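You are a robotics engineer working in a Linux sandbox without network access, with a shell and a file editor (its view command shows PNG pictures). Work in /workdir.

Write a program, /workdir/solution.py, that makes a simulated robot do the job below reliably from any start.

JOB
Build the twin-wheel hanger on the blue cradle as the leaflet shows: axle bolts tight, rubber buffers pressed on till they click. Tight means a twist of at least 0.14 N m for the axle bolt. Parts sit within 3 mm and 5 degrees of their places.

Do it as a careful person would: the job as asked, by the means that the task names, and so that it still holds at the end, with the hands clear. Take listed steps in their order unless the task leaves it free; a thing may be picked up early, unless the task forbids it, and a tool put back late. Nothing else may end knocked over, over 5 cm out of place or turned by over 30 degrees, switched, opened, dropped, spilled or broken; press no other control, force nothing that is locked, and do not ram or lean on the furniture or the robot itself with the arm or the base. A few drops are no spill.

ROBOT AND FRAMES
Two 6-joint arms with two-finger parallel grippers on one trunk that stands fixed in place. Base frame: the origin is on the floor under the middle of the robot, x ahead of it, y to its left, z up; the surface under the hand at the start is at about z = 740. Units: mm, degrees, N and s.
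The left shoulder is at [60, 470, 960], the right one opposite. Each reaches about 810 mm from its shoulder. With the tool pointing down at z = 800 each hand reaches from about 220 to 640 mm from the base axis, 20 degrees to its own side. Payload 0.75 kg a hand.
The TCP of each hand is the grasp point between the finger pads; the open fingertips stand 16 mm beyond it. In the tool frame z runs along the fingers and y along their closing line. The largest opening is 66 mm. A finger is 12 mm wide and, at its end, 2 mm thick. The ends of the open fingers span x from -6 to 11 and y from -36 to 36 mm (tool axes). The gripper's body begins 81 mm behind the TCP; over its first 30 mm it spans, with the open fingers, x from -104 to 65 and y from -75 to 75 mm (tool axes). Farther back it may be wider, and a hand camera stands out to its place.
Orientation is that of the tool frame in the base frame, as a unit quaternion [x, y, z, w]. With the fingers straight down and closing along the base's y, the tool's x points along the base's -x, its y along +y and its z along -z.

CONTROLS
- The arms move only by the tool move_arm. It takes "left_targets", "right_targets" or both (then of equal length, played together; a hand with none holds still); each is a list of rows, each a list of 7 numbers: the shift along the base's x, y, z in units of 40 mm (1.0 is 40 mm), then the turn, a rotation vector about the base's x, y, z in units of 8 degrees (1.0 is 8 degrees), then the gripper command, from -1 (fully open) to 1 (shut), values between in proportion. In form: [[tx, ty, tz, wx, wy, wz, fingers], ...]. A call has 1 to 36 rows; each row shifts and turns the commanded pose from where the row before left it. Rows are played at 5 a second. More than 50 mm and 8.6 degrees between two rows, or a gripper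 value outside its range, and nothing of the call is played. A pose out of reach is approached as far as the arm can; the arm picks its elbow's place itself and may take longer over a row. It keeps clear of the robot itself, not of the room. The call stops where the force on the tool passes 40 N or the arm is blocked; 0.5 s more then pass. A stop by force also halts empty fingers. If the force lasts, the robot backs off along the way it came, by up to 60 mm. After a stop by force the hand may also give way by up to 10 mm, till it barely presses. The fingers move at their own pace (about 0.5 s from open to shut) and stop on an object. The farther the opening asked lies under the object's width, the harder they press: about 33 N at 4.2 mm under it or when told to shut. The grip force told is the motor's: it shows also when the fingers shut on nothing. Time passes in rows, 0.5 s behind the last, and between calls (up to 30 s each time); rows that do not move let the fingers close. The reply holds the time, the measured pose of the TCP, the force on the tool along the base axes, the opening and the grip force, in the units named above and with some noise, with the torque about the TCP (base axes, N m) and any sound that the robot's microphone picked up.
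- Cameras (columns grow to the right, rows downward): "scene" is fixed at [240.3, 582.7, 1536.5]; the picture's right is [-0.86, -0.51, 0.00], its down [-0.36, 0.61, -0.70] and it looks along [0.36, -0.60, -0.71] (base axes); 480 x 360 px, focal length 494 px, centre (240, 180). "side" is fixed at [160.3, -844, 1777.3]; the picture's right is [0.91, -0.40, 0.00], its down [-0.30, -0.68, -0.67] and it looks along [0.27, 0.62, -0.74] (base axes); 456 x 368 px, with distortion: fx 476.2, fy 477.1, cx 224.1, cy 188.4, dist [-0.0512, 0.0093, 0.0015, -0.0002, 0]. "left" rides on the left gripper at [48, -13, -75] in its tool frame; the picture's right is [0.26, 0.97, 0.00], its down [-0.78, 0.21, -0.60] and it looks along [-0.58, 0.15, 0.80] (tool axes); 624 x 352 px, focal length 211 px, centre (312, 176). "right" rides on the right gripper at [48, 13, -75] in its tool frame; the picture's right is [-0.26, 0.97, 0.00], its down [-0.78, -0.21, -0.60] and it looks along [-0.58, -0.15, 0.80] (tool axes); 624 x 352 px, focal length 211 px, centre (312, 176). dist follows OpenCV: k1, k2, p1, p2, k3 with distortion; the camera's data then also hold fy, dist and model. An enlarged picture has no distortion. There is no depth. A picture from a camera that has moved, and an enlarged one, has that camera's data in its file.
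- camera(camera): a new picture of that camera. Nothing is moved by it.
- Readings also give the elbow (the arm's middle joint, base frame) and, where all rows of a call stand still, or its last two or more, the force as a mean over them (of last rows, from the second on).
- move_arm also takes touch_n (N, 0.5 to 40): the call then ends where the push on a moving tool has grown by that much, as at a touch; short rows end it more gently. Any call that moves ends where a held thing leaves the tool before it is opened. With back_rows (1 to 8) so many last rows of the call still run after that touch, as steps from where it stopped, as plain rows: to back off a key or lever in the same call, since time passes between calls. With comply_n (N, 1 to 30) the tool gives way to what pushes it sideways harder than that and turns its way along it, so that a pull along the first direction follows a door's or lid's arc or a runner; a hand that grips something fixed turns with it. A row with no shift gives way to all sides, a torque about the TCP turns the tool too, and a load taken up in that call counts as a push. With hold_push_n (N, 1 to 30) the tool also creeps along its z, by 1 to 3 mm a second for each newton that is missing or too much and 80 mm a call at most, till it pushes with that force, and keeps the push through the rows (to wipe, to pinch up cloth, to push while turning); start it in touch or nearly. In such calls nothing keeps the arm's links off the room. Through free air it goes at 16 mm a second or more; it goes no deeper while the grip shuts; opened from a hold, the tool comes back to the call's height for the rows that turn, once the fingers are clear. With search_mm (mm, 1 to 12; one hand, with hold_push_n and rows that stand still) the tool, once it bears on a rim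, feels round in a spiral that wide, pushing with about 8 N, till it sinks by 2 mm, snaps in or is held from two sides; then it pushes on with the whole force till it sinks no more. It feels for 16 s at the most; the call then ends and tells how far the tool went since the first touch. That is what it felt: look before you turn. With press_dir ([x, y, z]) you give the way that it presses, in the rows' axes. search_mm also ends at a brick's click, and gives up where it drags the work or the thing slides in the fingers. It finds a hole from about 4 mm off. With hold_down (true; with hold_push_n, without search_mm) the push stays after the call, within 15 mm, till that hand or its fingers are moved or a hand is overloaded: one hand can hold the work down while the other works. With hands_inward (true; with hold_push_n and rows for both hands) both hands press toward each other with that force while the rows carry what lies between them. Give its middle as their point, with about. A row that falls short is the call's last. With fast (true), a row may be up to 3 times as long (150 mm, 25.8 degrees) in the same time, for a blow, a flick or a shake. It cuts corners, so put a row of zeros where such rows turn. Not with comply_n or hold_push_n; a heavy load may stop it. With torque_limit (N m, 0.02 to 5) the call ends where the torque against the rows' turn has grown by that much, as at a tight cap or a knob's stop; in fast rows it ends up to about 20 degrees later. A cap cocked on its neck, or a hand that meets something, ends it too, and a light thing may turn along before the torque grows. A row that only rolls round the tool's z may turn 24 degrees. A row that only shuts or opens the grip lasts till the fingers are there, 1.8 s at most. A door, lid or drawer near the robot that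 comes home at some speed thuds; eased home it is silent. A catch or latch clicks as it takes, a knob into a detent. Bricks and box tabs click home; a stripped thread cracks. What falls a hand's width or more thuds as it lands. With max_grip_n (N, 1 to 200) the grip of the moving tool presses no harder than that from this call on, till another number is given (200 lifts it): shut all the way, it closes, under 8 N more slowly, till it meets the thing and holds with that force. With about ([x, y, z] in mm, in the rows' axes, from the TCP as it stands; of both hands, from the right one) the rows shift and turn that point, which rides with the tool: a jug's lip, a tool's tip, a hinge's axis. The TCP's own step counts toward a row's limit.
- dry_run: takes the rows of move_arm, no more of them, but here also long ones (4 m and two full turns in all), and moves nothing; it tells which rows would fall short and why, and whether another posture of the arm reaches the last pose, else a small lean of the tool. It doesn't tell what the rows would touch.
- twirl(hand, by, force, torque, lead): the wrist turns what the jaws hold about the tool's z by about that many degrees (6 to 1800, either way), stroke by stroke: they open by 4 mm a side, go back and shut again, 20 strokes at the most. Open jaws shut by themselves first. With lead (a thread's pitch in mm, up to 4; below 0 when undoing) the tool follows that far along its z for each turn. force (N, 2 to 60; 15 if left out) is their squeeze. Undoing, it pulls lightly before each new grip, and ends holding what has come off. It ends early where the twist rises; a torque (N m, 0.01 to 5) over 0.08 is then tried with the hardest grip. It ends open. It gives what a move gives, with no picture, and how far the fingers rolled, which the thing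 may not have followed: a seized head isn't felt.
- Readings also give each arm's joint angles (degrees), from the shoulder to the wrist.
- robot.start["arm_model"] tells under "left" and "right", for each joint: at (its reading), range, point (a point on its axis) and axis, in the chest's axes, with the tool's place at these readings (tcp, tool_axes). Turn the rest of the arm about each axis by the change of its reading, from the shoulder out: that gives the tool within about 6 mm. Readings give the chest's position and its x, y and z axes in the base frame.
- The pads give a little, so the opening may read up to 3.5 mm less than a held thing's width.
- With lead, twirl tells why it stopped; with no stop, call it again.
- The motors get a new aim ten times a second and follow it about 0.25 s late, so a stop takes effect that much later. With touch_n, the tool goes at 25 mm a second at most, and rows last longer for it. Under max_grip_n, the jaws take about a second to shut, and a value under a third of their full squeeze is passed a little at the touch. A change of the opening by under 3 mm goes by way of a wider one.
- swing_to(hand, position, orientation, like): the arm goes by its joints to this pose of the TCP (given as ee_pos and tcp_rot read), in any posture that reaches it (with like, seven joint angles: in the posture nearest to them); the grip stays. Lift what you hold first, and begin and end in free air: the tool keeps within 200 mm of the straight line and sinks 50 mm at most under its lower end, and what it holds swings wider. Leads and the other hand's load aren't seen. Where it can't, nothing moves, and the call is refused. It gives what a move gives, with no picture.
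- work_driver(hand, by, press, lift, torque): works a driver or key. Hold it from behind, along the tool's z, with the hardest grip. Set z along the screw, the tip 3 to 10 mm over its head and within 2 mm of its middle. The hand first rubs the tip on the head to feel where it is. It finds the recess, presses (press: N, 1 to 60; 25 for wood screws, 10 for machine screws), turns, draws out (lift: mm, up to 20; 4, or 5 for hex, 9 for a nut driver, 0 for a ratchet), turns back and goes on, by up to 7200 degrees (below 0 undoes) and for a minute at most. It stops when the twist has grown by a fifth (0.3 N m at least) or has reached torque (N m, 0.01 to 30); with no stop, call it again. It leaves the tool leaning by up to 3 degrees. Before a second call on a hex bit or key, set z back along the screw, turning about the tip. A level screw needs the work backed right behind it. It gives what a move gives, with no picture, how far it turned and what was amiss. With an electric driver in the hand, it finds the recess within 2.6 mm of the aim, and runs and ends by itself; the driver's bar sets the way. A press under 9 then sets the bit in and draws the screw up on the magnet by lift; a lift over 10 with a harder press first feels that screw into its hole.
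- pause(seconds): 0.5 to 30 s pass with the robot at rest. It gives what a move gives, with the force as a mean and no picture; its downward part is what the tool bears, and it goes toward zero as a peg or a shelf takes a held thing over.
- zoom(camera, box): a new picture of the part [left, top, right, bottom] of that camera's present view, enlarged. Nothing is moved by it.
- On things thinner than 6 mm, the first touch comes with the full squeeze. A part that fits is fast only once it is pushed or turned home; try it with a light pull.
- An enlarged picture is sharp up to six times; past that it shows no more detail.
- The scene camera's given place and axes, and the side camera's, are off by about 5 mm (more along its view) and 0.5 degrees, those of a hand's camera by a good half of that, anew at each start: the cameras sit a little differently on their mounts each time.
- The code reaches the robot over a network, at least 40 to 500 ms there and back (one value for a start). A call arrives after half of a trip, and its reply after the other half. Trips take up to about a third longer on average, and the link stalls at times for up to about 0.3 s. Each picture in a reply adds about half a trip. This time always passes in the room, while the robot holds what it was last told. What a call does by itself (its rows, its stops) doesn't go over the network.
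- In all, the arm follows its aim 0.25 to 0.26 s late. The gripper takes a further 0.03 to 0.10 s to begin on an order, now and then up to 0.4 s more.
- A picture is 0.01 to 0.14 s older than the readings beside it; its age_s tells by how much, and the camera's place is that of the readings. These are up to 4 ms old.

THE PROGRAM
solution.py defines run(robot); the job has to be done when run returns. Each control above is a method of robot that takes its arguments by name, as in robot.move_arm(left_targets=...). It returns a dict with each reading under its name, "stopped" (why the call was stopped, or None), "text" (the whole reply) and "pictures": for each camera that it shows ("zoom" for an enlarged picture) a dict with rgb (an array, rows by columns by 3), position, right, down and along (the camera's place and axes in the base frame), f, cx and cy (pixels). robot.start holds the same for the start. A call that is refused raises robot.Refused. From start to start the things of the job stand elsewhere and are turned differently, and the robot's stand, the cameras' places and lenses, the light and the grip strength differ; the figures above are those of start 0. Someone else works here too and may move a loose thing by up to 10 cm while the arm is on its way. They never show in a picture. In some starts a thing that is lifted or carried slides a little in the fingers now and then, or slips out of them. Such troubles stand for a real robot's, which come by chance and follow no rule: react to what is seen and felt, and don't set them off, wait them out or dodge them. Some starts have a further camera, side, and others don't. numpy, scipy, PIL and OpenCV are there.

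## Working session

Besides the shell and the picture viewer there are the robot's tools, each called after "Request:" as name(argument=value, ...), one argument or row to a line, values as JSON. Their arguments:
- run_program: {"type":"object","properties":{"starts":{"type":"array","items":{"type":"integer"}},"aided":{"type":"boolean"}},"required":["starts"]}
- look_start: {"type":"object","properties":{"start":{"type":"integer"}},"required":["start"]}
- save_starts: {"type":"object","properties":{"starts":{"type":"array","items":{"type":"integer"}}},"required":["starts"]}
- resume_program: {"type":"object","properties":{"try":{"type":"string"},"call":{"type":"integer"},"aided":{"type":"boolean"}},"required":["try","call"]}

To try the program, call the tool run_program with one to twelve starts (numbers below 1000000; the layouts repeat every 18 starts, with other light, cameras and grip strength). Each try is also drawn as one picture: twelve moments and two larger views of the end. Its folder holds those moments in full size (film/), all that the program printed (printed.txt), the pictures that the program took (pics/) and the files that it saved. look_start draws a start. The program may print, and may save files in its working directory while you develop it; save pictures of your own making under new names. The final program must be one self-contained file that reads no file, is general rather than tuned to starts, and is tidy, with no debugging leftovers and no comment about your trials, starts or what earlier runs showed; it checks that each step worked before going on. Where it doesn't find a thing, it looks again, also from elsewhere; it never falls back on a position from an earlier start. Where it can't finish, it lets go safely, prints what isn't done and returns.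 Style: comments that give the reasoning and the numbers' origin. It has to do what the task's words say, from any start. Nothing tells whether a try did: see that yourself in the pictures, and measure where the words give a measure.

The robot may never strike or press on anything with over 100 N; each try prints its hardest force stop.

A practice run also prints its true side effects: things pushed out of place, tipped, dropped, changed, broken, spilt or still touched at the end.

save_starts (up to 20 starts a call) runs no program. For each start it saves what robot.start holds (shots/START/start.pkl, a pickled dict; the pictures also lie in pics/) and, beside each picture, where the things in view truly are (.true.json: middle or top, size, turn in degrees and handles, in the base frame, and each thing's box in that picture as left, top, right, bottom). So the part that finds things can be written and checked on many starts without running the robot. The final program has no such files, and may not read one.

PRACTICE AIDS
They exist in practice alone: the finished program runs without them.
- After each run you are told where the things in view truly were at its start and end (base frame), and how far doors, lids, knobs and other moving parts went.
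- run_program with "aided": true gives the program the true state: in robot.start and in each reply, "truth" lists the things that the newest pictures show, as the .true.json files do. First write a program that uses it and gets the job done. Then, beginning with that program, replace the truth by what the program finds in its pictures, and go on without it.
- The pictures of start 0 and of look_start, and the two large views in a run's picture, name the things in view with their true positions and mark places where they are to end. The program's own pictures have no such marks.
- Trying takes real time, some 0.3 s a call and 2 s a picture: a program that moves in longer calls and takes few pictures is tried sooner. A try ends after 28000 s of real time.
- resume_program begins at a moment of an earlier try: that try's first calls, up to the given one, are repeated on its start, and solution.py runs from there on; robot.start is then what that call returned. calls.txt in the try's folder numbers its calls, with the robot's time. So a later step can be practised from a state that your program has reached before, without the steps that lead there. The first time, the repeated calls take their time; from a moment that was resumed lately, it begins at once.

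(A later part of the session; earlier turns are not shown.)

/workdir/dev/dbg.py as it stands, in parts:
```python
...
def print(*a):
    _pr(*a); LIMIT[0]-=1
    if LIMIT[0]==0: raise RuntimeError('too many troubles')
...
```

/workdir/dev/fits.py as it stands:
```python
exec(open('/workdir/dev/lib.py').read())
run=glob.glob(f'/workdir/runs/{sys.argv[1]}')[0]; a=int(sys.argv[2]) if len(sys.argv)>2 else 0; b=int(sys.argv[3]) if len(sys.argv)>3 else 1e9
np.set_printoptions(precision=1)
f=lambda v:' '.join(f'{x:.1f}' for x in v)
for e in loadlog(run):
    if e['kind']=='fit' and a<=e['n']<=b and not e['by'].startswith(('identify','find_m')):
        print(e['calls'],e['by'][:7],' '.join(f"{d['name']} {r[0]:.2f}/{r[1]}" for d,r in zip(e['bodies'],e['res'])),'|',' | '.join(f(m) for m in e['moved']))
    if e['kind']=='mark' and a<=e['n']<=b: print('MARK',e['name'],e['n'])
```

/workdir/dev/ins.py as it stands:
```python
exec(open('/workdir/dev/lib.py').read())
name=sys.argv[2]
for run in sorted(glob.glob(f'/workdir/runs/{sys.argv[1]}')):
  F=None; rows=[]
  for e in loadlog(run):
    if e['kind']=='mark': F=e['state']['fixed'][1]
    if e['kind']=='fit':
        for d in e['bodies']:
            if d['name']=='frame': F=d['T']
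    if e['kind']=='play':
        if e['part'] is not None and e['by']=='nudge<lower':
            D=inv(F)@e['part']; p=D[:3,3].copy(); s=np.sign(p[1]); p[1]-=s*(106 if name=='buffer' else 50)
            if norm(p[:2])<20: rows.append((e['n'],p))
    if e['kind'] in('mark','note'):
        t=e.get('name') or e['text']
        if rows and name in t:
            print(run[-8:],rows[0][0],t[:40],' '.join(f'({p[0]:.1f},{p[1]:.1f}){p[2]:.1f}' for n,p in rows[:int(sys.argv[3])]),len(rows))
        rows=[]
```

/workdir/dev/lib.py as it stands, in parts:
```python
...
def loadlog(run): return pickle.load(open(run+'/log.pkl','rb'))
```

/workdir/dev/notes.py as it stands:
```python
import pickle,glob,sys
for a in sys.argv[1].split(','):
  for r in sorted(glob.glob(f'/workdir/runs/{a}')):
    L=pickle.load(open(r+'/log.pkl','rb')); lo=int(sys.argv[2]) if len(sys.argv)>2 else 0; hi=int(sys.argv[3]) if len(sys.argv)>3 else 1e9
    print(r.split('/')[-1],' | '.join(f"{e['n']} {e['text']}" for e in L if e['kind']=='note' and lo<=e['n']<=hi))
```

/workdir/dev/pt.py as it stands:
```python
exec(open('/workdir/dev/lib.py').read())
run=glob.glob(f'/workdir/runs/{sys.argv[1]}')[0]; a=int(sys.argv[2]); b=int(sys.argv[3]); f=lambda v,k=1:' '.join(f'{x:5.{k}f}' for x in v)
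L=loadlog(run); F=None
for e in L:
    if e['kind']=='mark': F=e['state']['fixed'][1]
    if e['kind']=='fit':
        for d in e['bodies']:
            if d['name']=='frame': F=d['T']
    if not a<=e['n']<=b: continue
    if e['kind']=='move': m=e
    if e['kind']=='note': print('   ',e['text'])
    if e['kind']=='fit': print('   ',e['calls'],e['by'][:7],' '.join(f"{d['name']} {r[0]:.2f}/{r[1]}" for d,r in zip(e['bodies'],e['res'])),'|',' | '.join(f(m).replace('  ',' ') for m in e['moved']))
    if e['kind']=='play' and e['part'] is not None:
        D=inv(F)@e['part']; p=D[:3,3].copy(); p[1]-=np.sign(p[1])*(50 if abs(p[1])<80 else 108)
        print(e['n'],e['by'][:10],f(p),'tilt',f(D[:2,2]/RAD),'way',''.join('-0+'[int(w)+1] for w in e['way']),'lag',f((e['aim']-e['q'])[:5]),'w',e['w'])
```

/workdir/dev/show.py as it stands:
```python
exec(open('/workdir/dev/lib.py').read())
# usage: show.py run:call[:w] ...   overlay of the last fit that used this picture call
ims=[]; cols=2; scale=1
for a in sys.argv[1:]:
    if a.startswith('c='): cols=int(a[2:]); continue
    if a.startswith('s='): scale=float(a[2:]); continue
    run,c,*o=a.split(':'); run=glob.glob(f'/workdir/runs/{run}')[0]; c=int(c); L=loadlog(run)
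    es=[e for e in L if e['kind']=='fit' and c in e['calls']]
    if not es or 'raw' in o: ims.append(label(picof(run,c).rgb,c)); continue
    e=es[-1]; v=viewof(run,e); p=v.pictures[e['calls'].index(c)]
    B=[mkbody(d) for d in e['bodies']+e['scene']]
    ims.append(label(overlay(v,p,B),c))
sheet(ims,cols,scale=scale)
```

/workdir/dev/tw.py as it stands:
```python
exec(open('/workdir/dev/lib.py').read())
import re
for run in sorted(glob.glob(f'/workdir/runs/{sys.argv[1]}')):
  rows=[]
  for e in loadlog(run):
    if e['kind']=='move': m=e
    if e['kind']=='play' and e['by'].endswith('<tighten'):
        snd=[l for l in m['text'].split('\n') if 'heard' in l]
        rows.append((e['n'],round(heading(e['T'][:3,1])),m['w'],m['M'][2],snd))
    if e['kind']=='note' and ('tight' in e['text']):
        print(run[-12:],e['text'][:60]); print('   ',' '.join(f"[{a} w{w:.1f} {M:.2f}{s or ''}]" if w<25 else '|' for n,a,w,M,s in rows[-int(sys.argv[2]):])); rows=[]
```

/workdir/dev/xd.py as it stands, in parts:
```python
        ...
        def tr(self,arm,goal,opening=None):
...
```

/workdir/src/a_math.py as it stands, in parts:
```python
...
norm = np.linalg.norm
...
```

```bash
cd /workdir && for r in runs/029_*; do echo "== $r"; python3 dev/notes.py "$(basename $r)" | tr '|' '\n' | grep -E "rim|stands bush|bush:" | head -14; done; python3 dev/ins.py '029_*' bush 16
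```

```text
== runs/029_start111
 289 rim -4.4 [ -0.1  -1.  -13.3] 
 294 stands bush 0.7 [ 0.2 -0.5  7.4] 
 327 stands bush 0.64 [ 0.3 -0.4  7.5] 
 338 !! put in the left bush: the grip on the bush failed 
 386 !! put in the left bush: the left arm was stopped in row 4 (left hand): the held thing left the tool; the commanded pose is now the measured one 
 403 stands bush 0.96 [-0.  -0.2  1.8] 
 456 stands bush 0.96 [ 0.2 -0.  -0.2] 
== runs/029_start123
 282 rim -3.5 [ -0.6  -0.4 -16.5] 
 287 stands bush 1.0 [ 0.3  0.2 -0.5] 
 353 stands bush 0.89 [ 0.1 -0.3  2.1] 
== runs/029_start181
 221 rim -1.2 [ -0.8  -0.1 -18.8] 
 226 stands bush 0.32 [0.3 0.2 9.4] 
 229 stands bush 0.32 [-0.9 -0.3  8.8] 
 229 !! put in the left bush: the bush does not stand in its hole 
 250 !! put in the left bush: the bush is not where it was expected 
 270 !! put in the left bush: the bush is not where it was expected 
 290 !! put in the left bush: the bush is not where it was expected 
 310 !! put in the left bush: the bush is not where it was expected 
 330 !! put in the left bush: the bush is not where it was expected 
 351 !! put in the left bush: the bush is not where it was expected 
== runs/029_start182
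 296 stands bush 0.91 [0.1 0.1 3.3] 
 309 !! put in the left bush: the grip on the bush failed 
 333 stands bush 0.92 [ 0.3  0.3 -0.6] 
 375 rim -1.9 [ -0.5   0.3 -13.9] 
 380 stands bush 0.79 [ 0.1 -0.2  3.4] 
 398 stands bush 0.92 [0.1 0.6 4.5] 
 418 stands bush 0.93 [0.3 0.5 2.5] 
== runs/029_start184
 362 rim 0.0 [ -0.   -0.1 -20.8] 
 367 stands bush 0.31 [-0.  -0.1  8.8] 
 370 stands bush 0.25 [0.7 0.8 0.7] 
 370 !! put in the left bush: the bush does not stand in its hole 
 402 !! put in the left bush: the bush is not where it was expected 
 438 !! put in the left bush: the bush is not where it was expected 
 474 !! put in the left bush: the bush is not where it was expected 
 510 !! put in the left bush: the bush is not where it was expected 
 546 !! put in the left bush: the bush is not where it was expected 
== runs/029_start185
 303 stands bush 0.98 [0.4 0.1 1.7] 
 321 !! put in the right bush: the right arm was stopped in row 8 (right hand): the held thing left the tool; the commanded pose is now the measured one 
 404 rim 0.5 [ -0.1  -0.7 -20.5] 
 409 stands bush 0.4 [-1.4 -2.6 -1.7] 
 412 stands bush 0.32 [-0.7 -1.5 -1.2] 
 412 !! put in the right bush: the bush does not stand in its hole 
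 485 stands bush 0.99 [ 0.5 -0.1  1.6] 
== runs/029_start189
== runs/029_start190
 290 !! put in the left bush: dropped on purpose 
 350 stands bush 0.98 [-0.2 -0.1  0.4] 
 395 stands bush 0.93 [-0.3 -0.3  2.7] 
== runs/029_start191
 299 rim 0.6 [ -2.1  -0.1 -14.8] 
 299 !! put in the left bush: the bush does not get over its hole 
 340 stands bush 0.77 [-0.1 -1.5  5.4] 
 355 stands bush 1.0 [0.1 0.  1.9] 
 403 stands bush 0.94 [ 0.5 -0.1  3.2] 
 417 stands bush 0.9 [0.3 0.2 2.4] 
== runs/029_start193
== runs/029_start196
 254 rim 0.5 [ -0.3  -1.3 -19.8] 
 254 !! put in the left bush: the bush does not get over its hole 
 297 stands bush 0.9 [ 0.2 -0.4  4.9] 
 322 stands bush 0.89 [-0.  -1.2  4.4] 
 338 stands bush 0.91 [ 0.5 -0.3  3.6] 
 338 !! put in the left bush: the bush does not go down 
 359 stands bush 0.93 [-0.1 -1.1  4.4] 
 376 !! put in the left bush: the grip on the bush failed 
 401 stands bush 0.96 [-0.2 -0.1  1.5] 
 445 stands bush 0.97 [ 0.6 -0.2  1. ] 
== runs/029_start197
start111 310 stands bush 0.64 [ 0.3 -0.4  7.5] (0.5,1.0)11.4 (0.9,1.0)10.9 (0.9,1.1)10.8 (1.2,1.3)10.6 (1.1,1.4)10.5 (1.4,1.7)9.9 (1.4,1.8)9.8 (1.7,2.0)9.4 (1.8,1.8)9.4 (1.7,1.9)9.4 (1.8,2.0)9.3 (1.8,2.0)9.3 (2.1,2.5)9.4 (2.1,2.7)9.1 14
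start111 359 !! put in the left bush: the left arm wa (0.2,0.6)8.9 (0.2,0.5)8.9 (0.2,0.5)8.9 (0.2,0.6)8.9 (0.4,0.2)8.8 (0.4,0.1)8.8 (0.6,-0.0)8.8 (0.6,-0.0)8.9 (0.7,-0.1)8.8 (0.7,-0.2)8.7 (0.7,-0.2)8.6 (0.9,-0.3)8.4 (0.7,-0.4)8.1 (0.8,-0.5)8.1 (0.9,-0.8)8.1 (1.4,-1.6)8.2 26
start111 433 stands bush 0.96 [ 0.2 -0.  -0.2] (-1.9,-1.1)29.5 (-0.4,0.3)29.6 (-0.1,2.3)29.9 (0.2,-0.0)28.4 (-0.1,-0.9)26.4 (-0.3,0.3)25.3 (-0.1,0.1)24.0 (-1.1,-0.4)21.1 (-0.7,-0.5)18.9 (-0.6,-0.6)17.3 (-0.8,-0.7)14.2 (-0.5,-0.4)14.0 (-0.2,-0.1)13.9 (-0.2,0.0)12.0 (-0.2,0.2)10.4 (-0.1,0.3)9.9 20
start123 317 stands bush 0.89 [ 0.1 -0.3  2.1] (-0.6,-0.5)28.7 (0.8,2.6)30.1 (-0.1,-0.2)28.1 (-0.6,-0.2)27.1 (0.0,0.4)24.5 (-0.2,0.2)23.5 (0.1,0.8)23.5 (0.1,1.0)21.5 (0.2,0.1)19.4 (0.0,0.7)17.8 (0.2,0.5)15.3 (-0.1,-0.1)14.1 (-0.3,0.3)12.2 (-0.2,0.8)9.9 (-0.0,0.8)9.2 (0.1,0.8)9.2 33
start182 277 stands bush 0.91 [0.1 0.1 3.3] (-1.1,2.0)26.8 (-0.2,0.5)26.1 (0.3,1.4)23.4 (1.6,0.7)21.3 (2.3,0.5)20.8 (2.5,0.4)20.3 (-0.1,-0.1)18.7 (-0.4,0.1)17.4 (-0.3,-0.7)17.0 (-0.6,-0.3)14.2 (-0.5,-0.5)14.0 (-0.5,-0.3)12.6 (-0.1,-0.5)11.0 (0.0,-0.5)10.8 (0.3,-0.5)9.6 (-0.4,0.2)7.4 16
start185 282 stands bush 0.98 [0.4 0.1 1.7] (0.0,-0.2)29.1 (0.1,-0.4)29.0 (1.1,-0.8)29.3 (-1.9,0.4)25.1 (-0.8,0.5)25.3 (-0.7,0.1)22.8 (-0.5,-0.5)22.6 (-1.8,-0.1)19.8 (-0.8,0.2)18.8 (-0.6,-0.6)17.3 (-0.7,-0.9)15.1 (-0.7,-0.9)12.8 (-0.5,-1.1)12.4 (-0.4,-1.1)9.8 (-0.5,-1.1)8.6 (-0.5,-1.1)8.4 18
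start185 453 stands bush 0.99 [ 0.5 -0.1  1.6] (-1.1,1.3)28.1 (-1.0,0.7)27.8 (0.5,0.6)27.2 (0.3,0.6)25.6 (-0.8,0.6)24.1 (-1.0,1.2)21.6 (0.1,1.1)20.3 (-0.9,1.0)19.1 (0.1,0.4)18.8 (-0.1,0.3)17.5 (-0.9,1.7)16.1 (-2.0,2.2)14.2 (-1.3,1.5)13.4 (-0.6,1.3)12.8 (-1.1,1.2)11.6 (-1.0,1.2)11.4 29
start190 328 stands bush 0.98 [-0.2 -0.1  0.4] (0.7,-0.9)29.9 (1.4,-1.9)30.3 (0.8,1.2)27.4 (-0.2,-0.0)25.6 (0.3,-1.4)25.3 (1.4,-0.6)23.7 (0.5,-1.4)21.8 (-1.0,0.3)18.7 (-0.5,-0.1)18.1 (0.4,-1.2)16.2 (1.3,-1.2)16.6 (1.2,-1.4)15.0 (0.9,-1.4)13.6 (1.0,-1.3)12.0 (1.8,-1.9)12.2 (1.6,-1.7)10.6 19
start190 375 stands bush 0.93 [-0.3 -0.3  2.7] (-0.2,0.5)28.6 (0.5,1.7)29.1 (0.2,0.1)27.0 (0.1,0.1)26.4 (0.3,0.1)24.0 (0.7,0.5)23.6 (0.2,0.2)21.4 (-1.1,-0.6)19.6 (0.5,0.6)20.1 (0.4,0.5)18.5 (-0.9,0.3)15.6 (-1.5,-0.0)12.7 (-1.5,0.1)11.6 (-1.7,-0.2)10.0 (-1.7,-0.0)8.9 (-1.7,-0.0)8.6 17
start191 321 stands bush 0.77 [-0.1 -1.5  5.4] (0.1,-0.6)25.9 (0.6,-0.6)24.9 (1.5,-0.1)25.2 (1.4,-0.3)24.0 (1.4,-0.4)22.7 (1.4,-0.4)22.4 (0.8,-0.5)20.4 (0.7,-0.5)19.1 (0.4,-0.7)17.1 (0.3,-0.4)15.1 (0.9,-0.7)15.0 (0.1,-1.2)12.6 (0.2,-1.1)11.2 (0.0,-1.0)9.5 (-0.2,-1.0)8.3 (-0.1,-1.2)7.6 16
start191 383 stands bush 0.94 [ 0.5 -0.1  3.2] (0.8,0.1)28.3 (1.4,1.2)28.7 (0.4,0.6)26.7 (-0.5,0.1)24.3 (0.1,-1.0)23.8 (-0.6,-1.2)21.6 (-1.1,-0.7)19.6 (0.7,-0.0)19.2 (-1.3,-0.8)15.5 (-1.7,-0.7)14.7 (-1.7,-0.5)13.3 (-1.6,0.1)12.8 (-1.5,0.2)11.4 (-1.3,-0.0)10.4 (-1.0,0.2)8.7 (-0.9,0.0)7.9 17
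start196 272 stands bush 0.9 [ 0.2 -0.4  4.9] (0.4,-0.2)30.9 (0.6,0.2)29.9 (0.7,0.9)28.5 (1.1,0.6)28.5 (0.6,-1.8)25.7 (1.2,-1.1)23.8 (2.1,-0.0)23.8 (2.4,-0.3)23.2 (1.6,-0.3)21.4 (0.6,-0.7)20.8 (0.7,-0.9)19.3 (0.4,-0.9)17.8 (0.5,-0.6)16.0 (0.2,0.0)14.4 (0.1,0.1)12.8 (0.4,-0.2)11.6 22
start196 313 stands bush 0.89 [-0.  -1.2  4.4] (-0.4,-0.7)8.0 (-0.4,-0.6)8.0 (-0.4,-0.6)8.0 (-0.3,-0.6)8.0 (-0.2,-0.5)8.0 (-0.1,-0.5)7.9 6
start196 424 stands bush 0.97 [ 0.6 -0.2  1. ] (-0.9,0.2)29.7 (-2.1,-0.5)26.9 (-1.9,-0.4)26.0 (-0.7,0.0)24.6 (1.4,1.6)25.0 (1.7,1.6)24.7 (-1.6,-0.1)21.1 (-1.8,-0.1)18.5 (-1.1,0.1)17.8 (0.2,0.9)17.2 (0.5,1.1)16.8 (-1.2,-0.3)11.3 (-1.5,-0.5)10.6 (-0.9,0.0)9.2 (-1.0,0.0)9.1 (0.3,0.9)9.1 18
```

```bash
cd /workdir && python3 dev/show.py 029_start181:225 029_start181:228 029_start181:213 029_start181:211 c=2 2>&1 | tail -3; python3 dev/fits.py 029_start181 200 230
```

```text
  File "<string>", line 27, in picof
  File "<string>", line 33, in picfile
KeyError: 213
[203, 204] sight cradle 1.00/160 frame 0.88/202 | 1.2 0.7 -0.1 -0.1 0.0 0.1 | -0.2 0.1 0.0 0.0 -0.0 0.0
[203, 204] measure bush 0.86/157 | 0.9 0.0 -0.3 0.6 0.6 0.5
[207, 208] sight cradle 0.97/196 frame 0.81/639 | -2.3 -1.5 -0.1 0.3 -0.4 0.0 | 0.0 0.3 -0.0 -0.0 0.0 -0.3
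[209, 210] sight cradle 1.00/144 frame 0.85/232 | -0.0 0.9 -1.0 -0.1 0.1 0.0 | -0.1 -0.1 -0.0 0.0 -0.0 0.2
[207, 208] measure bush 0.81/238 | -0.3 0.0 0.3 -0.6 -0.9 -0.5 | -0.2 0.0 0.1 0.0 0.0 0.0
[209, 210] measure bush 0.81/238 | -0.3 0.0 0.3 -0.6 -0.9 -0.5 | -0.2 0.0 0.1 0.0 0.0 0.0
[225, 226] sight cradle 1.00/139 frame 0.76/238 | 1.1 0.2 1.0 0.1 -0.0 -0.0 | 0.1 -0.0 -0.0 -0.0 0.0 0.0
[225, 226] find_st bush 0.28/106 | 1.1 1.3 0.7 -0.1 0.0 -0.0 | -0.2 -0.3 -0.0 -0.0 0.0 -0.0
[225, 226] find_st bush 0.35/111 | 0.4 0.2 0.4 -0.1 0.5 -0.0 | -0.1 -0.0 -0.0 -0.0 0.0 0.0
[225, 226] find_st bush 0.30/138 | -0.2 1.3 1.3 -5.3 -1.6 -0.0 | 0.1 -0.3 -0.1 -0.0 0.0 -0.0
[225, 226] find_st bush 0.36/142 | -1.0 0.0 0.7 1.5 -10.9 0.0 | 0.3 -0.0 -0.1 0.0 0.0 -0.0
[228, 229] sight cradle 1.00/141 frame 0.73/319 | 0.8 0.5 0.3 -0.0 -0.0 -0.1 | -0.0 -0.1 0.0 0.0 -0.0 0.1
[228, 229] find_st bush 0.25/123 | -0.5 -0.3 0.0 0.0 -0.0 -0.0 | 0.1 0.0 -0.0 0.0 -0.0 -0.0
[228, 229] find_st bush 0.35/126 | -1.3 -0.5 -0.2 1.0 -1.6 0.0 | 0.4 0.1 -0.0 0.0 -0.0 -0.0
[228, 229] find_st bush 0.31/138 | 0.1 1.0 1.5 -3.1 -0.1 0.0 | 0.0 -0.2 -0.1 -0.0 0.0 -0.0
[228, 229] find_st bush 0.33/141 | -0.0 0.1 -0.0 -2.1 0.1 -0.0 | 0.0 -0.0 -0.0 -0.0 -0.0 -0.0
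```

```bash
cd /workdir && python3 dev/show.py 029_start181:208:raw 029_start181:226:raw 029_start184:367:raw 029_start185:409:raw c=2 2>&1 | tail -3; python3 dev/pt.py 029_start181 210 224
```

```text
    [209, 210] sight cradle 1.00/144 frame 0.85/232 |  -0.0  0.9 -1.0 -0.1  0.1  0.0 |  -0.1 -0.1 -0.0  0.0 -0.0  0.2
    [207, 208] measure bush 0.81/238 |  -0.3  0.0  0.3 -0.6 -0.9 -0.5 |  -0.2  0.0  0.1  0.0  0.0  0.0
    [209, 210] measure bush 0.81/238 |  -0.3  0.0  0.3 -0.6 -0.9 -0.5 |  -0.2  0.0  0.1  0.0  0.0  0.0
211 nudge<brin  -0.9  -1.3  33.3 tilt  -0.0   1.2 way +++--+ lag   0.4  -0.5  -0.8  -0.4   0.1 w 21.2
212 nudge<brin  -1.0  -1.5  30.7 tilt   0.1   1.3 way +++--+ lag   0.4  -0.6  -0.6  -0.2  -0.5 w 21.2
213 nudge<sett  -0.5  -1.3  29.9 tilt  -0.1   1.2 way +++--+ lag   0.4  -0.6  -0.9  -0.1  -0.4 w 21.2
214 nudge<sett   0.3   0.2  28.9 tilt  -0.2   0.7 way +++--+ lag   0.5  -0.8  -0.8  -0.4  -0.0 w 21.2
215 nudge<sett   0.5   0.5  29.0 tilt  -0.2   0.5 way +++--+ lag   0.5  -0.8  -1.0  -0.5   0.3 w 21.2
216 nudge<sett  -0.2   0.7  28.5 tilt  -0.2   0.6 way +++-++ lag   0.4  -0.9  -0.9  -0.5   0.3 w 21.2
217 nudge<lowe  -0.3   0.7  28.4 tilt  -0.2   0.6 way +++--+ lag   0.4  -0.8  -0.8  -0.7   0.1 w 21.2
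218 nudge<lowe  -0.4   0.9  27.1 tilt  -0.2   0.7 way +++--+ lag   0.4  -0.8  -0.6  -0.6  -0.0 w 21.2
219 nudge<lowe   0.7   1.0  27.6 tilt  -0.6   0.8 way +++--+ lag   0.4  -0.8  -0.3  -0.5  -0.2 w 21.2
220 nudge<lowe   1.2   0.6  26.4 tilt  -0.8   0.7 way +++--+ lag   0.4  -0.8  -0.5  -0.6   0.4 w 21.2
221 nudge<lowe   0.8   0.1  26.3 tilt  -0.6   0.8 way ++++-+ lag   0.5  -0.7  -0.2  -0.5   0.1 w 21.2
    rim -1.2 [ -0.8  -0.1 -18.8]
222 relax<plac   1.0   0.4  26.7 tilt  -0.8   0.9 way 000000 lag   0.0  -1.5  -0.6   0.4  -0.1 w 21.2
```

View /workdir/dev/m.png

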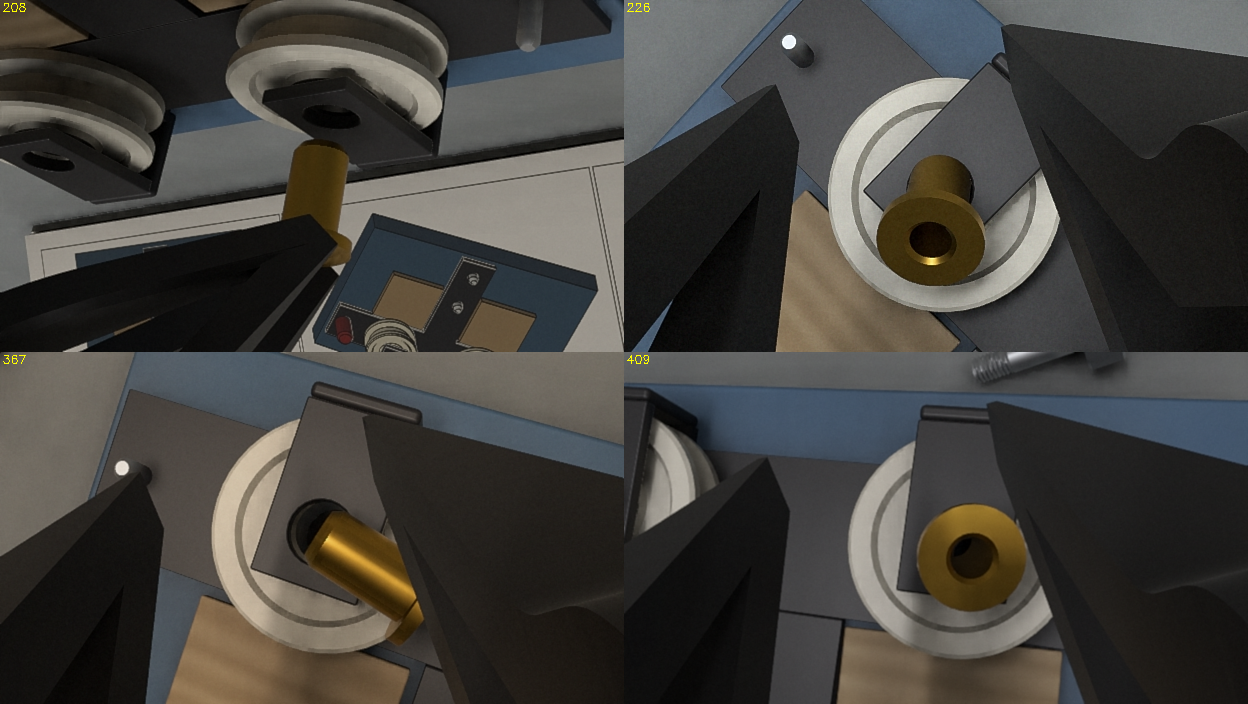

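```bash
cd /workdir && cat > /tmp/bt.py <<'E'
exec(open('/workdir/dev/lib.py').read())
for run in sorted(glob.glob('/workdir/runs/029_*')):
    L=loadlog(run); tr=None
    for e in L:
        if e['kind']=='truth': tr=e
        if e['kind']=='note' and e['text'].startswith('stands bush'):
            T=tr['truth']
            bs=[t for t in T if 'bush' in t['name']]; ws=[t for t in T if 'wheel' in t['name']]; fr=[t for t in T if 'frame' in t['name']]
            print(run[-3:],e['n'],e['text'],[(np.round(t.get('middle',t.get('top')),1).tolist()) for t in bs+ws])
print(tr['truth'][:3])
E
python3 /tmp/bt.py
```

```text
Traceback (most recent call last):
  File "/tmp/bt.py", line 9, in <module>
    print(run[-3:],e['n'],e['text'],[(np.round(t.get('middle',t.get('top')),1).tolist()) for t in bs+ws])
                                      ~~~~~~~~^^^^^^^^^^^^^^^^^^^^^^^^^^^^^^^^
TypeError: unsupported operand type(s) for *: 'NoneType' and 'float'
```

```bash
cd /workdir && cat > /tmp/bt0.py <<'E'
exec(open('/workdir/dev/lib.py').read())
L=loadlog('/workdir/runs/029_start182')
t=[e for e in L if e['kind']=='truth' and e['n']==296][0]['truth']
for x in t: print(x)
E
python3 /tmp/bt0.py
```

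```text
{'name': 'hanger frame', 'centre': [487.0, 100.0, 770.0], 'size': [236.0, 163.0, 28.0], 'yaw': -90.0, 'tilt': 0, 'foot_top_z': [756.0, 783.0]}
{'name': 'nylon wheel', 'centre': [536.0, 150.0, 769.0], 'size': [56.0, 56.0, 18.0], 'yaw': -175.0, 'tilt': 0, 'foot_top_z': [760.0, 778.0]}
{'name': 'brass bush', 'centre': [536.0, 150.0, 773.0], 'size': [22.0, 22.0, 27.0], 'yaw': -24.0, 'tilt': 0, 'foot_top_z': [760.0, 787.0]}
{'name': 'axle washer', 'centre': [462.0, -58.0, 770.0], 'size': [22.0, 22.0, 2.0], 'yaw': -86.0, 'tilt': 0, 'foot_top_z': [769.0, 771.0]}
{'name': 'nylon wheel', 'centre': [536.0, 50.0, 769.0], 'size': [56.0, 56.0, 18.0], 'yaw': -165.0, 'tilt': 0, 'foot_top_z': [760.0, 778.0]}
{'name': 'brass bush', 'centre': [516.0, -106.0, 773.0], 'size': [22.0, 22.0, 27.0], 'yaw': -86.0, 'tilt': 0, 'foot_top_z': [760.0, 787.0]}
{'name': 'axle washer', 'centre': [466.0, -110.0, 770.0], 'size': [22.0, 22.0, 2.0], 'yaw': -86.0, 'tilt': 0, 'foot_top_z': [769.0, 771.0]}
{'name': 'axle bolt', 'centre': [625.0, -208.0, 747.0], 'size': [22.0, 19.0, 42.0], 'yaw': 1.0, 'tilt': 80, 'foot_top_z': [734.0, 761.0]}
{'name': 'rubber buffer', 'centre': [412.0, -62.0, 769.0], 'size': [18.0, 18.0, 19.0], 'yaw': -86.0, 'tilt': 0, 'foot_top_z': [760.0, 779.0]}
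{'name': 'axle bolt', 'centre': [468.0, -179.0, 747.0], 'size': [22.0, 19.0, 42.0], 'yaw': 9.0, 'tilt': 80, 'foot_top_z': [734.0, 761.0]}
{'name': 'rubber buffer', 'centre': [416.0, -113.0, 769.0], 'size': [18.0, 18.0, 19.0], 'yaw': -86.0, 'tilt': 0, 'foot_top_z': [760.0, 779.0]}
{'name': 'axle board', 'centre': [489.0, -82.0, 756.0], 'size': [104.0, 200.0, 32.0], 'yaw': -86.0, 'tilt': 0, 'foot_top_z': [740.0, 772.0]}
{'name': 'frame rest', 'centre': [447.0, 368.0, 746.0], 'size': [110.0, 137.0, 12.0], 'yaw': -159.0, 'tilt': 0, 'foot_top_z': [740.0, 752.0]}
{'name': 'leaflet', 'centre': [782.0, 110.0, 873.0], 'size': [420.0, 193.0, 265.0], 'yaw': -98.0, 'tilt': 0, 'foot_top_z': [740.0, 1005.0]}
{'name': 'nylon guide', 'centre': [436.0, -295.0, 753.0], 'size': [12.0, 26.0, 26.0], 'yaw': -84.0, 'tilt': 0, 'foot_top_z': [740.0, 766.0]}
{'name': 'coil spring', 'centre': [345.0, -330.0, 751.0], 'size': [46.0, 22.0, 22.0], 'yaw': -95.0, 'tilt': 0, 'foot_top_z': [740.0, 762.0]}
```

```bash
cd /workdir && cat > /tmp/bt.py <<'E'
exec(open('/workdir/dev/lib.py').read())
for run in sorted(glob.glob('/workdir/runs/029_*')):
    L=loadlog(run); tr=None
    for e in L:
        if e['kind']=='truth': tr=e
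        if e['kind']=='note' and e['text'].startswith('stands bush'):
            T=tr['truth']
            ws=[t for t in T if 'wheel' in t['name']]
            bs=[(t,w) for t in T if 'bush' in t['name'] for w in ws if norm(np.subtract(t['centre'],w['centre'])[:2])<25]
            print(run[-3:],e['n'],e['text'][12:],[(t['foot_top_z'][0]-760,t['tilt'],np.subtract(t['centre'],w['centre'])[:2].tolist()) for t,w in bs])
E
python3 /tmp/bt.py
```

```text
111 294 0.7 [ 0.2 -0.5  7.4] [(0.0, 0, [1.0, 1.0])]
111 327 0.64 [ 0.3 -0.4  7.5] [(0.0, 0, [0.0, 0.0])]
111 403 0.96 [-0.  -0.2  1.8] [(0.0, 0, [0.0, 0.0])]
111 456 0.96 [ 0.2 -0.  -0.2] [(0.0, 0, [0.0, 0.0]), (0.0, 0, [0.0, 0.0])]
123 287 1.0 [ 0.3  0.2 -0.5] [(0.0, 0, [0.0, 0.0])]
123 353 0.89 [ 0.1 -0.3  2.1] [(0.0, 0, [0.0, 0.0]), (0.0, 0, [0.0, 0.0])]
181 226 0.32 [0.3 0.2 9.4] [(12.0, 38, [-3.0, -3.0])]
181 229 0.32 [-0.9 -0.3  8.8] [(12.0, 38, [-3.0, -3.0])]
182 296 0.91 [0.1 0.1 3.3] [(0.0, 0, [0.0, 0.0])]
182 333 0.92 [ 0.3  0.3 -0.6] [(0.0, 0, [-1.0, 0.0])]
182 380 0.79 [ 0.1 -0.2  3.4] [(0.0, 0, [-1.0, 0.0]), (0.0, 1, [0.0, 0.0])]
182 398 0.92 [0.1 0.6 4.5] [(0.0, 0, [-1.0, 0.0]), (0.0, 0, [0.0, 0.0])]
182 418 0.93 [0.3 0.5 2.5] [(0.0, 0, [-1.0, 0.0]), (0.0, 0, [0.0, 0.0])]
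184 367 0.31 [-0.  -0.1  8.8] [(15.0, 98, [-4.0, -13.0])]
184 370 0.25 [0.7 0.8 0.7] [(15.0, 98, [-4.0, -13.0])]
185 303 0.98 [0.4 0.1 1.7] [(0.0, 0, [0.0, 0.0])]
185 409 0.4 [-1.4 -2.6 -1.7] [(0.0, 0, [0.0, 0.0]), (14.0, 22, [-3.0, -3.0])]
185 412 0.32 [-0.7 -1.5 -1.2] [(0.0, 0, [0.0, 0.0]), (14.0, 22, [-3.0, -3.0])]
185 485 0.99 [ 0.5 -0.1  1.6] [(0.0, 0, [0.0, 0.0]), (0.0, 0, [0.0, 0.0])]
190 350 0.98 [-0.2 -0.1  0.4] [(0.0, 0, [0.0, -1.0])]
190 395 0.93 [-0.3 -0.3  2.7] [(0.0, 0, [0.0, -1.0]), (0.0, 1, [0.0, 0.0])]
191 340 0.77 [-0.1 -1.5  5.4] [(0.0, 0, [0.0, 0.0])]
191 355 1.0 [0.1 0.  1.9] [(0.0, 0, [0.0, 0.0])]
191 403 0.94 [ 0.5 -0.1  3.2] [(0.0, 0, [0.0, 0.0]), (0.0, 0, [0.0, 0.0])]
191 417 0.9 [0.3 0.2 2.4] [(0.0, 0, [0.0, 0.0]), (0.0, 0, [0.0, 0.0])]
196 297 0.9 [ 0.2 -0.4  4.9] [(0.0, 0, [0.0, 0.0])]
196 322 0.89 [-0.  -1.2  4.4] [(0.0, 0, [0.0, 0.0])]
196 338 0.91 [ 0.5 -0.3  3.6] [(0.0, 0, [0.0, 0.0])]
196 359 0.93 [-0.1 -1.1  4.4] [(0.0, 0, [-1.0, 0.0])]
196 401 0.96 [-0.2 -0.1  1.5] [(0.0, 1, [0.0, 1.0])]
196 445 0.97 [ 0.6 -0.2  1. ] [(0.0, 1, [0.0, 1.0]), (0.0, 0, [0.0, 0.0])]
```

```bash
cd /workdir && cat > /tmp/bt.py <<'E'
exec(open('/workdir/dev/lib.py').read())
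for run in sorted(glob.glob('/workdir/runs/029_*')):
    L=loadlog(run); tr=None
    for e in L:
        if e['kind']=='truth': tr=e
        if e['kind']=='note' and e['text'].startswith(('tight','bolt in')): print(run[-3:],e['n'],e['text'][:150])
        if e['kind']=='note' and e['text'].startswith('stands bolt'):
            T=tr['truth']
            ws=[t for t in T if 'wheel' in t['name']]
            bs=[(t,w) for t in T if 'bolt' in t['name'] for w in ws if norm(np.subtract(t['centre'],w['centre'])[:2])<25]
            print(run[-3:],e['n'],e['text'][12:],[(t['foot_top_z'][1],t['tilt'],np.subtract(t['centre'],w['centre'])[:2].tolist()) for t,w in bs])
E
python3 /tmp/bt.py; python3 dev/tw.py '029_*' 12; python3 dev/ins.py '029_*' bolt 22
```

```text
111 605 bolt in [-0.1  0.7  1.3]
111 609 0.72 [-0.5 -0.6  3.2] [(803.0, 0, [0.0, 0.0])]
111 614 0.53 [ 0.9 -0.5  2.6] [(803.0, 0, [0.0, 0.0])]
111 708 tight 18 19.3 0.05 [0.06, 0.05, 0.17, 0.19, 0.2] 21.1
111 712 0.69 [-0.1  0.7  0.6] [(799.0, 0, [0.0, 0.0])]
111 768 bolt in [-0.  -0.9  0.9]
111 772 0.76 [0.5 0.1 3.6] [(803.0, 0, [0.0, 0.0]), (799.0, 0, [1.0, -1.0])]
111 776 0.66 [ 0.1 -0.1  3.9] [(803.0, 0, [0.0, 0.0]), (799.0, 0, [1.0, -1.0])]
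111 849 tight 18 19.3 0.04 [0.05, 0.08, 0.19, 0.24, 0.23] 20.6
111 853 0.65 [-0.5 -0.1  0. ] [(799.0, 0, [1.0, 0.0]), (799.0, 0, [0.0, -1.0])]
123 492 bolt in [-0.4  0.6  0.6]
123 496 0.83 [-0.1 -0.6  3.5] [(803.0, 0, [0.0, -1.0])]
123 500 0.67 [ 0.2 -0.2  4.2] [(803.0, 0, [0.0, -1.0])]
123 570 tight 18 18.6 0.05 [0.08, 0.05, 0.14, 0.27, 0.31] 22.2
123 574 0.68 [-0.9  0.3  1.2] [(799.0, 0, [0.0, 0.0])]
123 618 bolt in [ 0.2 -0.2  0.6]
123 622 0.73 [ 0.1 -0.1  3.6] [(799.0, 0, [0.0, 0.0]), (803.0, 0, [0.0, 0.0])]
123 626 0.62 [-0.4  0.1  3.8] [(799.0, 0, [0.0, 0.0]), (803.0, 0, [0.0, 0.0])]
123 699 tight 18 19.2 0.04 [0.05, 0.05, 0.1, 0.26, 0.14] 22.3
123 703 0.67 [-0.5  0.5  0.7] [(799.0, 0, [0.0, 0.0]), (799.0, 0, [-1.0, 0.0])]
182 594 bolt in [-0.9  0.9  1.4]
182 598 0.67 [0.6 0.3 3.7] [(803.0, 0, [-1.0, -1.0])]
182 602 0.65 [ 0.4 -0.4  2.9] [(803.0, 0, [-1.0, -1.0])]
182 697 tight 19 18.2 0.05 [0.09, 0.14, 0.23, 0.33, 0.44] 33.1
182 701 0.58 [-0.1  0.2  0.3] [(799.0, 0, [0.0, 0.0])]
182 764 bolt in [-12.1   7.9  -2.8]
182 768 0.27 [-0.8 -0.2  2.8] [(799.0, 0, [0.0, 0.0])]
182 771 0.2 [-0.9  0.   1.6] [(799.0, 0, [0.0, 0.0])]
185 663 bolt in [-0.8  0.9 -0.7]
185 667 0.75 [ 0.4 -0.6  3. ] [(803.0, 0, [0.0, -1.0])]
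185 671 0.59 [ 0.5 -0.2  2.9] [(803.0, 0, [0.0, -1.0])]
185 758 tight 18 18.6 0.05 [0.04, 0.09, 0.16, 0.34, 0.33] 23.2
185 762 0.62 [-0.2  0.8  0.8] [(799.0, 0, [0.0, 0.0])]
185 814 bolt in [ 0.3 -0.4  1.6]
185 818 0.81 [0.6 0.1 3.1] [(803.0, 0, [1.0, 0.0]), (799.0, 0, [0.0, 0.0])]
185 822 0.62 [-0.5 -0.4  4.1] [(803.0, 0, [1.0, 0.0]), (799.0, 0, [0.0, 0.0])]
185 899 tight 19 18.9 0.05 [0.08, 0.13, 0.24, 0.36, 0.36] 23.3
185 903 0.65 [ 0.2 -0.4  0.3] [(799.0, 0, [1.0, 0.0]), (799.0, 0, [0.0, 0.0])]
190 639 bolt in [-0.3  0.5  0.4]
190 643 0.56 [-0.1  0.1  3.7] [(803.0, 0, [0.0, 0.0])]
190 687 bolt in [ 1.2 -0.7  1. ]
190 691 0.91 [ 0.2 -0.2  3.6] [(803.0, 0, [0.0, 1.0]), (803.0, 0, [0.0, 0.0])]
191 684 bolt in [0.8 0.7 0.8]
191 688 0.84 [0.2 0.2 3.1] [(803.0, 0, [-1.0, 0.0])]
191 693 0.66 [-0.4  0.1  3.7] [(803.0, 0, [-1.0, 0.0])]
191 768 tight 18 18.9 0.03 [0.11, 0.14, 0.19, 0.37, 0.22] 33.2
191 772 0.65 [-0.5  0.6  0.3] [(799.0, 0, [0.0, 1.0])]
191 824 bolt in [ 1.3 -0.4  1. ]
191 828 0.85 [ 0.8 -0.2  3.7] [(803.0, 0, [0.0, 0.0]), (799.0, 0, [0.0, 0.0])]
191 832 0.63 [-0.1 -0.   3.5] [(803.0, 0, [0.0, 0.0]), (799.0, 0, [0.0, 0.0])]
191 911 tight 18 18.5 0.04 [0.12, 0.18, 0.21, 0.33, 0.32] 32.8
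191 915 0.64 [ 0.1 -0.2  1. ] [(799.0, 0, [0.0, -1.0]), (799.0, 0, [0.0, -1.0])]
196 795 bolt in [-0.9  1.5  0.7]
196 799 0.66 [ 0.4 -0.6  3.7] [(803.0, 0, [0.0, 0.0])]
029_start111 tight 18 19.3 0.05 [0.06, 0.05, 0.17, 0.19, 0.2] 21.1
    [74 w18.2 0.03] [59 w18.2 0.03] [44 w18.2 0.05] [29 w18.2 0.06] [20 w18.2 0.10] | [74 w18.2 0.04] [59 w18.2 0.06] [44 w18.2 0.05] [29 w18.5 0.17] [23 w18.8 0.19] [20 w19.3 0.20]
029_start111 tight 18 19.3 0.04 [0.05, 0.08, 0.19, 0.24, 0.23] 20.6
    [154 w18.2 0.02] [139 w18.2 0.04] [124 w18.2 0.07] [109 w18.2 0.05] [100 w18.2 0.04] | [154 w18.2 0.03] [139 w18.2 0.05] [125 w18.2 0.08] [110 w18.2 0.19] [104 w18.8 0.24] [101 w19.3 0.23]
029_start123 tight 18 18.6 0.05 [0.08, 0.05, 0.14, 0.27, 0.31] 22.2
    [20 w18.0 0.07] | [74 w18.0 0.03] [59 w18.0 0.02] [44 w18.0 0.01] [29 w18.0 0.06] [20 w18.0 0.08] | [74 w18.0 0.05] [60 w18.0 0.14] [54 w18.3 0.27] [48 w18.6 0.31]
029_start123 tight 18 19.2 0.04 [0.05, 0.05, 0.1, 0.26, 0.14] 22.3
    [20 w18.0 0.02] | [74 w18.0 0.03] [59 w18.0 0.06] [44 w18.0 0.04] [30 w18.0 0.03] [21 w18.0 0.05] | [74 w18.0 0.05] [59 w18.0 0.10] [45 w18.6 0.26] [39 w19.2 0.14]
029_start182 tight 19 18.2 0.05 [0.09, 0.14, 0.23, 0.33, 0.44] 33.1
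    | [84 w18.0 0.05] [70 w18.0 0.05] [54 w18.0 0.02] [40 w18.0 0.03] [30 w18.0 0.05] | [84 w18.0 0.09] [69 w18.0 0.14] [64 w18.0 0.23] [58 w18.0 0.33] [52 w18.2 0.44]
029_start185 tight 18 18.6 0.05 [0.04, 0.09, 0.16, 0.34, 0.33] 23.2
    [74 w17.9 0.06] [59 w17.9 0.01] [44 w17.9 0.05] [30 w17.9 0.07] [20 w17.9 0.04] | [74 w17.9 0.06] [59 w17.9 0.04] [44 w17.9 0.09] [30 w18.2 0.16] [24 w18.2 0.34] [21 w18.6 0.33]
029_start185 tight 19 18.9 0.05 [0.08, 0.13, 0.24, 0.36, 0.36] 23.3
    [119 w17.9 -0.01] [110 w17.9 0.06] | [164 w17.9 0.06] [149 w17.9 0.05] [134 w17.9 0.03] [119 w18.2 0.08] [113 w18.2 0.13] [110 w18.2 0.24] | [164 w18.2 0.36] [159 w18.9 0.36]
029_start189 !! Not done: slide in the left wheel; slide in the right whe
    
029_start191 tight 18 18.9 0.03 [0.11, 0.14, 0.19, 0.37, 0.22] 33.2
    [59 w17.8 0.04] [44 w17.8 -0.02] [29 w17.8 0.07] [20 w17.8 0.07] | [74 w17.8 0.10] [68 w17.8 0.16] [63 w17.8 0.11] [57 w17.8 0.14] [50 w18.2 0.19] [45 w18.5 0.37] [39 w18.9 0.22]
029_start191 tight 18 18.5 0.04 [0.12, 0.18, 0.21, 0.33, 0.32] 32.8
    | [154 w17.8 0.04] [139 w17.8 -0.01] [124 w17.8 0.03] [109 w17.8 0.06] [101 w17.8 0.05] | [155 w17.8 0.12] [149 w17.8 0.18] [143 w17.8 0.21] [137 w18.2 0.33] [131 w18.5 0.32]
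029_start193 !! Not done: slide in the right wheel; put in the left bush;
    
029_start197 !! Not done: slide in the right wheel; put in the left bush;
    
start111 583 bolt in [-0.1  0.7  1.3] (-0.1,0.1)35.2 (-0.7,-0.4)34.3 (-1.0,-0.6)33.8 (-1.6,-1.6)31.6 (0.1,-0.5)30.7 (0.6,-1.8)32.0 (0.0,-0.2)30.1 (1.0,-0.5)30.1 (-1.4,-1.3)29.9 (-1.0,-0.6)27.8 (0.6,-1.2)28.7 (-0.7,-1.1)25.3 (-0.5,-0.3)21.5 (-0.3,-0.6)21.3 (-0.8,0.2)19.1 (-0.7,0.2)18.6 (-0.7,0.4)18.2 (-1.4,1.2)12.6 (-1.3,1.1)10.2 (-0.3,1.0)10.3 (-0.0,0.5)10.3 (-0.3,0.3)8.8 23
start111 746 bolt in [-0.  -0.9  0.9] (0.1,-0.1)34.4 (0.5,0.3)33.3 (0.6,0.3)33.2 (0.7,0.3)33.2 (0.8,0.1)33.1 (1.0,0.2)31.6 (0.8,0.0)31.0 (0.7,-0.5)28.4 (0.4,-0.7)27.9 (2.0,1.6)27.7 (1.4,0.9)27.1 (0.1,-0.6)23.3 (-0.3,-0.7)21.0 (-0.4,-0.8)19.7 (0.6,-0.6)18.1 (-0.1,-0.2)16.3 (0.5,-0.6)15.4 (-1.1,-1.4)11.7 (-0.5,-0.7)10.5 (-0.4,-0.8)10.3 (0.9,-0.0)9.9 (0.6,-0.5)8.4 23
start123 475 bolt in [-0.4  0.6  0.6] (-0.1,-0.9)33.9 (-0.4,-0.6)33.5 (-0.3,-0.7)32.1 (0.3,-0.4)31.8 (1.0,-0.6)31.8 (1.0,-0.5)29.9 (0.3,-0.6)28.5 (0.3,-0.7)28.3 (0.9,-1.2)28.2 (-1.2,-0.3)21.9 (-1.1,-0.2)19.4 (0.7,-1.1)18.9 (0.4,-0.0)16.0 (0.6,-0.5)15.1 (0.9,-0.6)14.2 (0.6,0.1)11.9 (-0.7,0.2)7.4 (-0.4,0.6)6.6 18
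start123 600 bolt in [ 0.2 -0.2  0.6] (-0.8,-0.0)32.5 (-0.8,-0.0)31.9 (-0.7,-0.3)30.5 (0.3,-0.9)30.3 (0.4,-1.1)30.3 (0.0,-0.5)30.0 (-0.1,-0.5)29.8 (-0.2,0.6)29.0 (-0.6,-0.6)27.5 (-0.7,-0.4)25.7 (-0.4,-0.6)24.1 (-0.4,-0.6)20.9 (-0.2,-1.0)19.9 (-0.5,-0.2)17.4 (-0.5,-0.3)14.5 (-0.4,-0.9)12.7 (-0.5,-0.3)10.8 (-0.3,-0.1)7.7 (0.2,-0.2)6.6 19
start182 576 bolt in [-0.9  0.9  1.4] (0.4,0.2)35.9 (-0.6,1.6)35.0 (-0.8,2.2)33.7 (0.5,-0.2)33.5 (-0.3,1.2)33.3 (-0.2,0.9)31.8 (0.1,0.1)31.4 (0.0,2.3)29.5 (0.4,-0.3)27.5 (-0.1,-0.3)26.5 (-0.8,0.7)23.1 (-1.2,0.9)21.8 (-0.5,-0.3)19.6 (0.8,-0.0)18.7 (0.8,-0.3)17.8 (0.6,-0.2)16.6 (0.6,-0.3)14.0 (0.5,-0.3)12.0 (-0.9,0.9)7.4 19
start182 727 bolt in [-12.1   7.9  -2.8] (2.1,-2.2)31.2 (2.5,-0.5)31.0 (2.9,2.8)32.5 (3.0,2.5)32.4 (3.5,0.8)30.8 (4.0,1.0)30.7 (4.0,1.3)30.8 (3.0,2.3)30.6 (3.3,3.0)30.7 (3.1,3.5)30.7 (2.5,2.8)30.3 (2.4,2.5)30.3 (2.3,2.6)30.3 (2.4,2.7)30.3 (2.4,2.9)30.4 (2.7,1.2)30.3 (3.9,1.9)30.3 (4.5,1.5)30.2 (5.8,-0.6)29.1 (6.0,-0.6)29.0 (6.1,-0.5)28.9 (5.9,-0.5)28.9 38
start185 638 bolt in [-0.8  0.9 -0.7] (0.8,0.1)35.9 (0.7,0.1)35.9 (1.9,-0.7)35.9 (1.6,-0.4)35.0 (1.5,-0.5)34.7 (1.6,-1.0)34.2 (1.4,-0.8)33.2 (0.4,-0.5)31.7 (0.2,-0.5)31.4 (-0.1,-0.6)31.0 (0.8,-0.3)29.8 (1.2,-0.5)28.7 (0.4,-0.3)27.6 (-1.3,0.3)23.3 (-0.3,0.7)21.1 (0.2,-0.6)19.7 (0.1,-0.6)19.3 (-0.1,-0.8)16.9 (0.2,0.1)14.3 (0.2,-0.8)14.4 (-0.9,-0.2)11.3 (-1.8,0.2)9.2 26
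start185 790 bolt in [ 0.3 -0.4  1.6] (-1.0,-1.9)33.5 (-0.8,-2.2)33.3 (-0.4,-2.4)33.5 (-0.3,-1.6)33.6 (-0.2,-1.7)33.0 (-1.0,-1.0)32.3 (0.6,-0.9)33.1 (-1.0,-1.7)31.1 (-0.9,-1.6)31.0 (-0.8,-1.6)30.9 (-0.5,-1.8)30.7 (-0.1,-2.1)30.2 (0.4,-1.3)29.0 (0.5,-0.4)27.8 (0.7,0.6)26.9 (0.7,0.6)24.6 (0.4,0.0)22.7 (0.1,-1.1)19.9 (0.0,0.5)19.5 (0.2,-0.1)17.1 (0.1,-0.2)15.8 (0.1,0.0)13.6 25
start190 619 bolt in [-0.3  0.5  0.4] (0.3,0.5)34.0 (0.5,0.3)34.0 (-0.3,-0.7)33.8 (-0.7,-1.1)33.5 (0.1,0.3)33.3 (-0.0,0.4)32.4 (0.1,0.5)32.1 (0.7,0.7)31.6 (0.6,0.8)31.2 (0.1,1.2)28.8 (-0.5,1.4)26.5 (0.2,-0.2)26.2 (0.9,0.7)23.2 (-0.6,1.5)19.4 (-0.4,0.2)18.1 (-0.4,0.2)15.9 (0.2,2.0)13.3 (0.2,1.1)11.6 (0.5,0.0)10.4 (-0.0,0.8)7.6 (-0.3,0.5)6.4 21
start190 668 bolt in [ 1.2 -0.7  1. ] (0.8,-2.2)36.1 (-0.2,-2.8)33.6 (-0.0,-2.1)32.2 (-0.5,-2.0)30.7 (3.1,0.4)33.4 (0.3,0.7)31.9 (-0.2,-0.4)29.9 (-0.1,-0.6)29.0 (-0.2,-0.3)26.5 (0.9,0.1)26.5 (0.9,0.0)23.9 (-0.3,-0.2)20.4 (-0.4,-0.5)18.6 (-0.5,-0.5)16.9 (-0.6,0.2)14.1 (-0.5,0.5)12.6 (0.2,-0.5)8.9 (-0.7,0.5)8.5 (-0.6,0.7)8.0 (1.2,-0.7)7.0 20
start191 663 bolt in [0.8 0.7 0.8] (1.3,0.2)35.5 (1.6,2.6)36.0 (1.0,0.3)33.2 (1.4,0.8)33.6 (1.6,1.0)33.7 (2.0,1.3)33.9 (1.5,0.2)32.9 (1.2,0.9)32.2 (0.2,0.6)29.3 (0.8,1.6)28.8 (1.2,1.5)28.2 (-1.0,-0.0)23.9 (-0.8,0.0)21.4 (-1.0,1.2)20.1 (0.8,1.9)20.3 (0.7,1.4)17.8 (0.3,0.4)13.6 (-0.5,0.0)10.4 (0.1,2.0)10.3 (1.1,1.6)10.1 (1.2,1.2)8.7 (0.8,0.7)6.8 22
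start191 801 bolt in [ 1.3 -0.4  1. ] (-1.8,1.4)35.1 (-1.5,1.3)35.1 (-2.1,0.6)34.4 (-2.4,0.2)32.6 (-2.3,0.2)32.4 (-2.0,1.6)30.9 (-1.2,2.5)31.1 (-1.7,0.4)31.0 (-1.6,0.6)30.8 (-1.8,0.9)29.9 (-0.7,-0.2)28.3 (0.2,0.1)24.8 (0.2,0.1)23.9 (-0.2,-0.0)21.9 (0.0,0.2)20.3 (-0.2,-0.0)18.6 (-0.5,-0.5)14.9 (-0.3,-0.5)13.0 (-0.2,-0.8)10.2 (0.5,0.2)8.4 (0.7,1.5)8.1 (0.8,1.4)8.1 24
start196 770 bolt in [-0.9  1.5  0.7] (-0.3,0.8)35.6 (0.3,-0.0)35.8 (0.1,2.0)35.1 (-0.0,-0.7)34.5 (-1.5,1.0)33.2 (-0.4,-1.5)31.8 (-0.8,0.3)31.2 (-0.1,0.7)31.8 (-0.5,0.6)31.2 (-0.8,0.2)30.9 (-0.8,0.3)30.8 (-0.4,-0.3)30.6 (-0.2,0.5)29.8 (-0.1,0.6)29.6 (0.8,0.8)28.7 (0.3,0.1)25.5 (0.1,0.2)22.8 (0.2,0.2)21.2 (0.1,-0.2)17.6 (-0.0,-0.0)16.6 (-0.1,-0.2)15.0 (0.1,0.4)12.8 26
```

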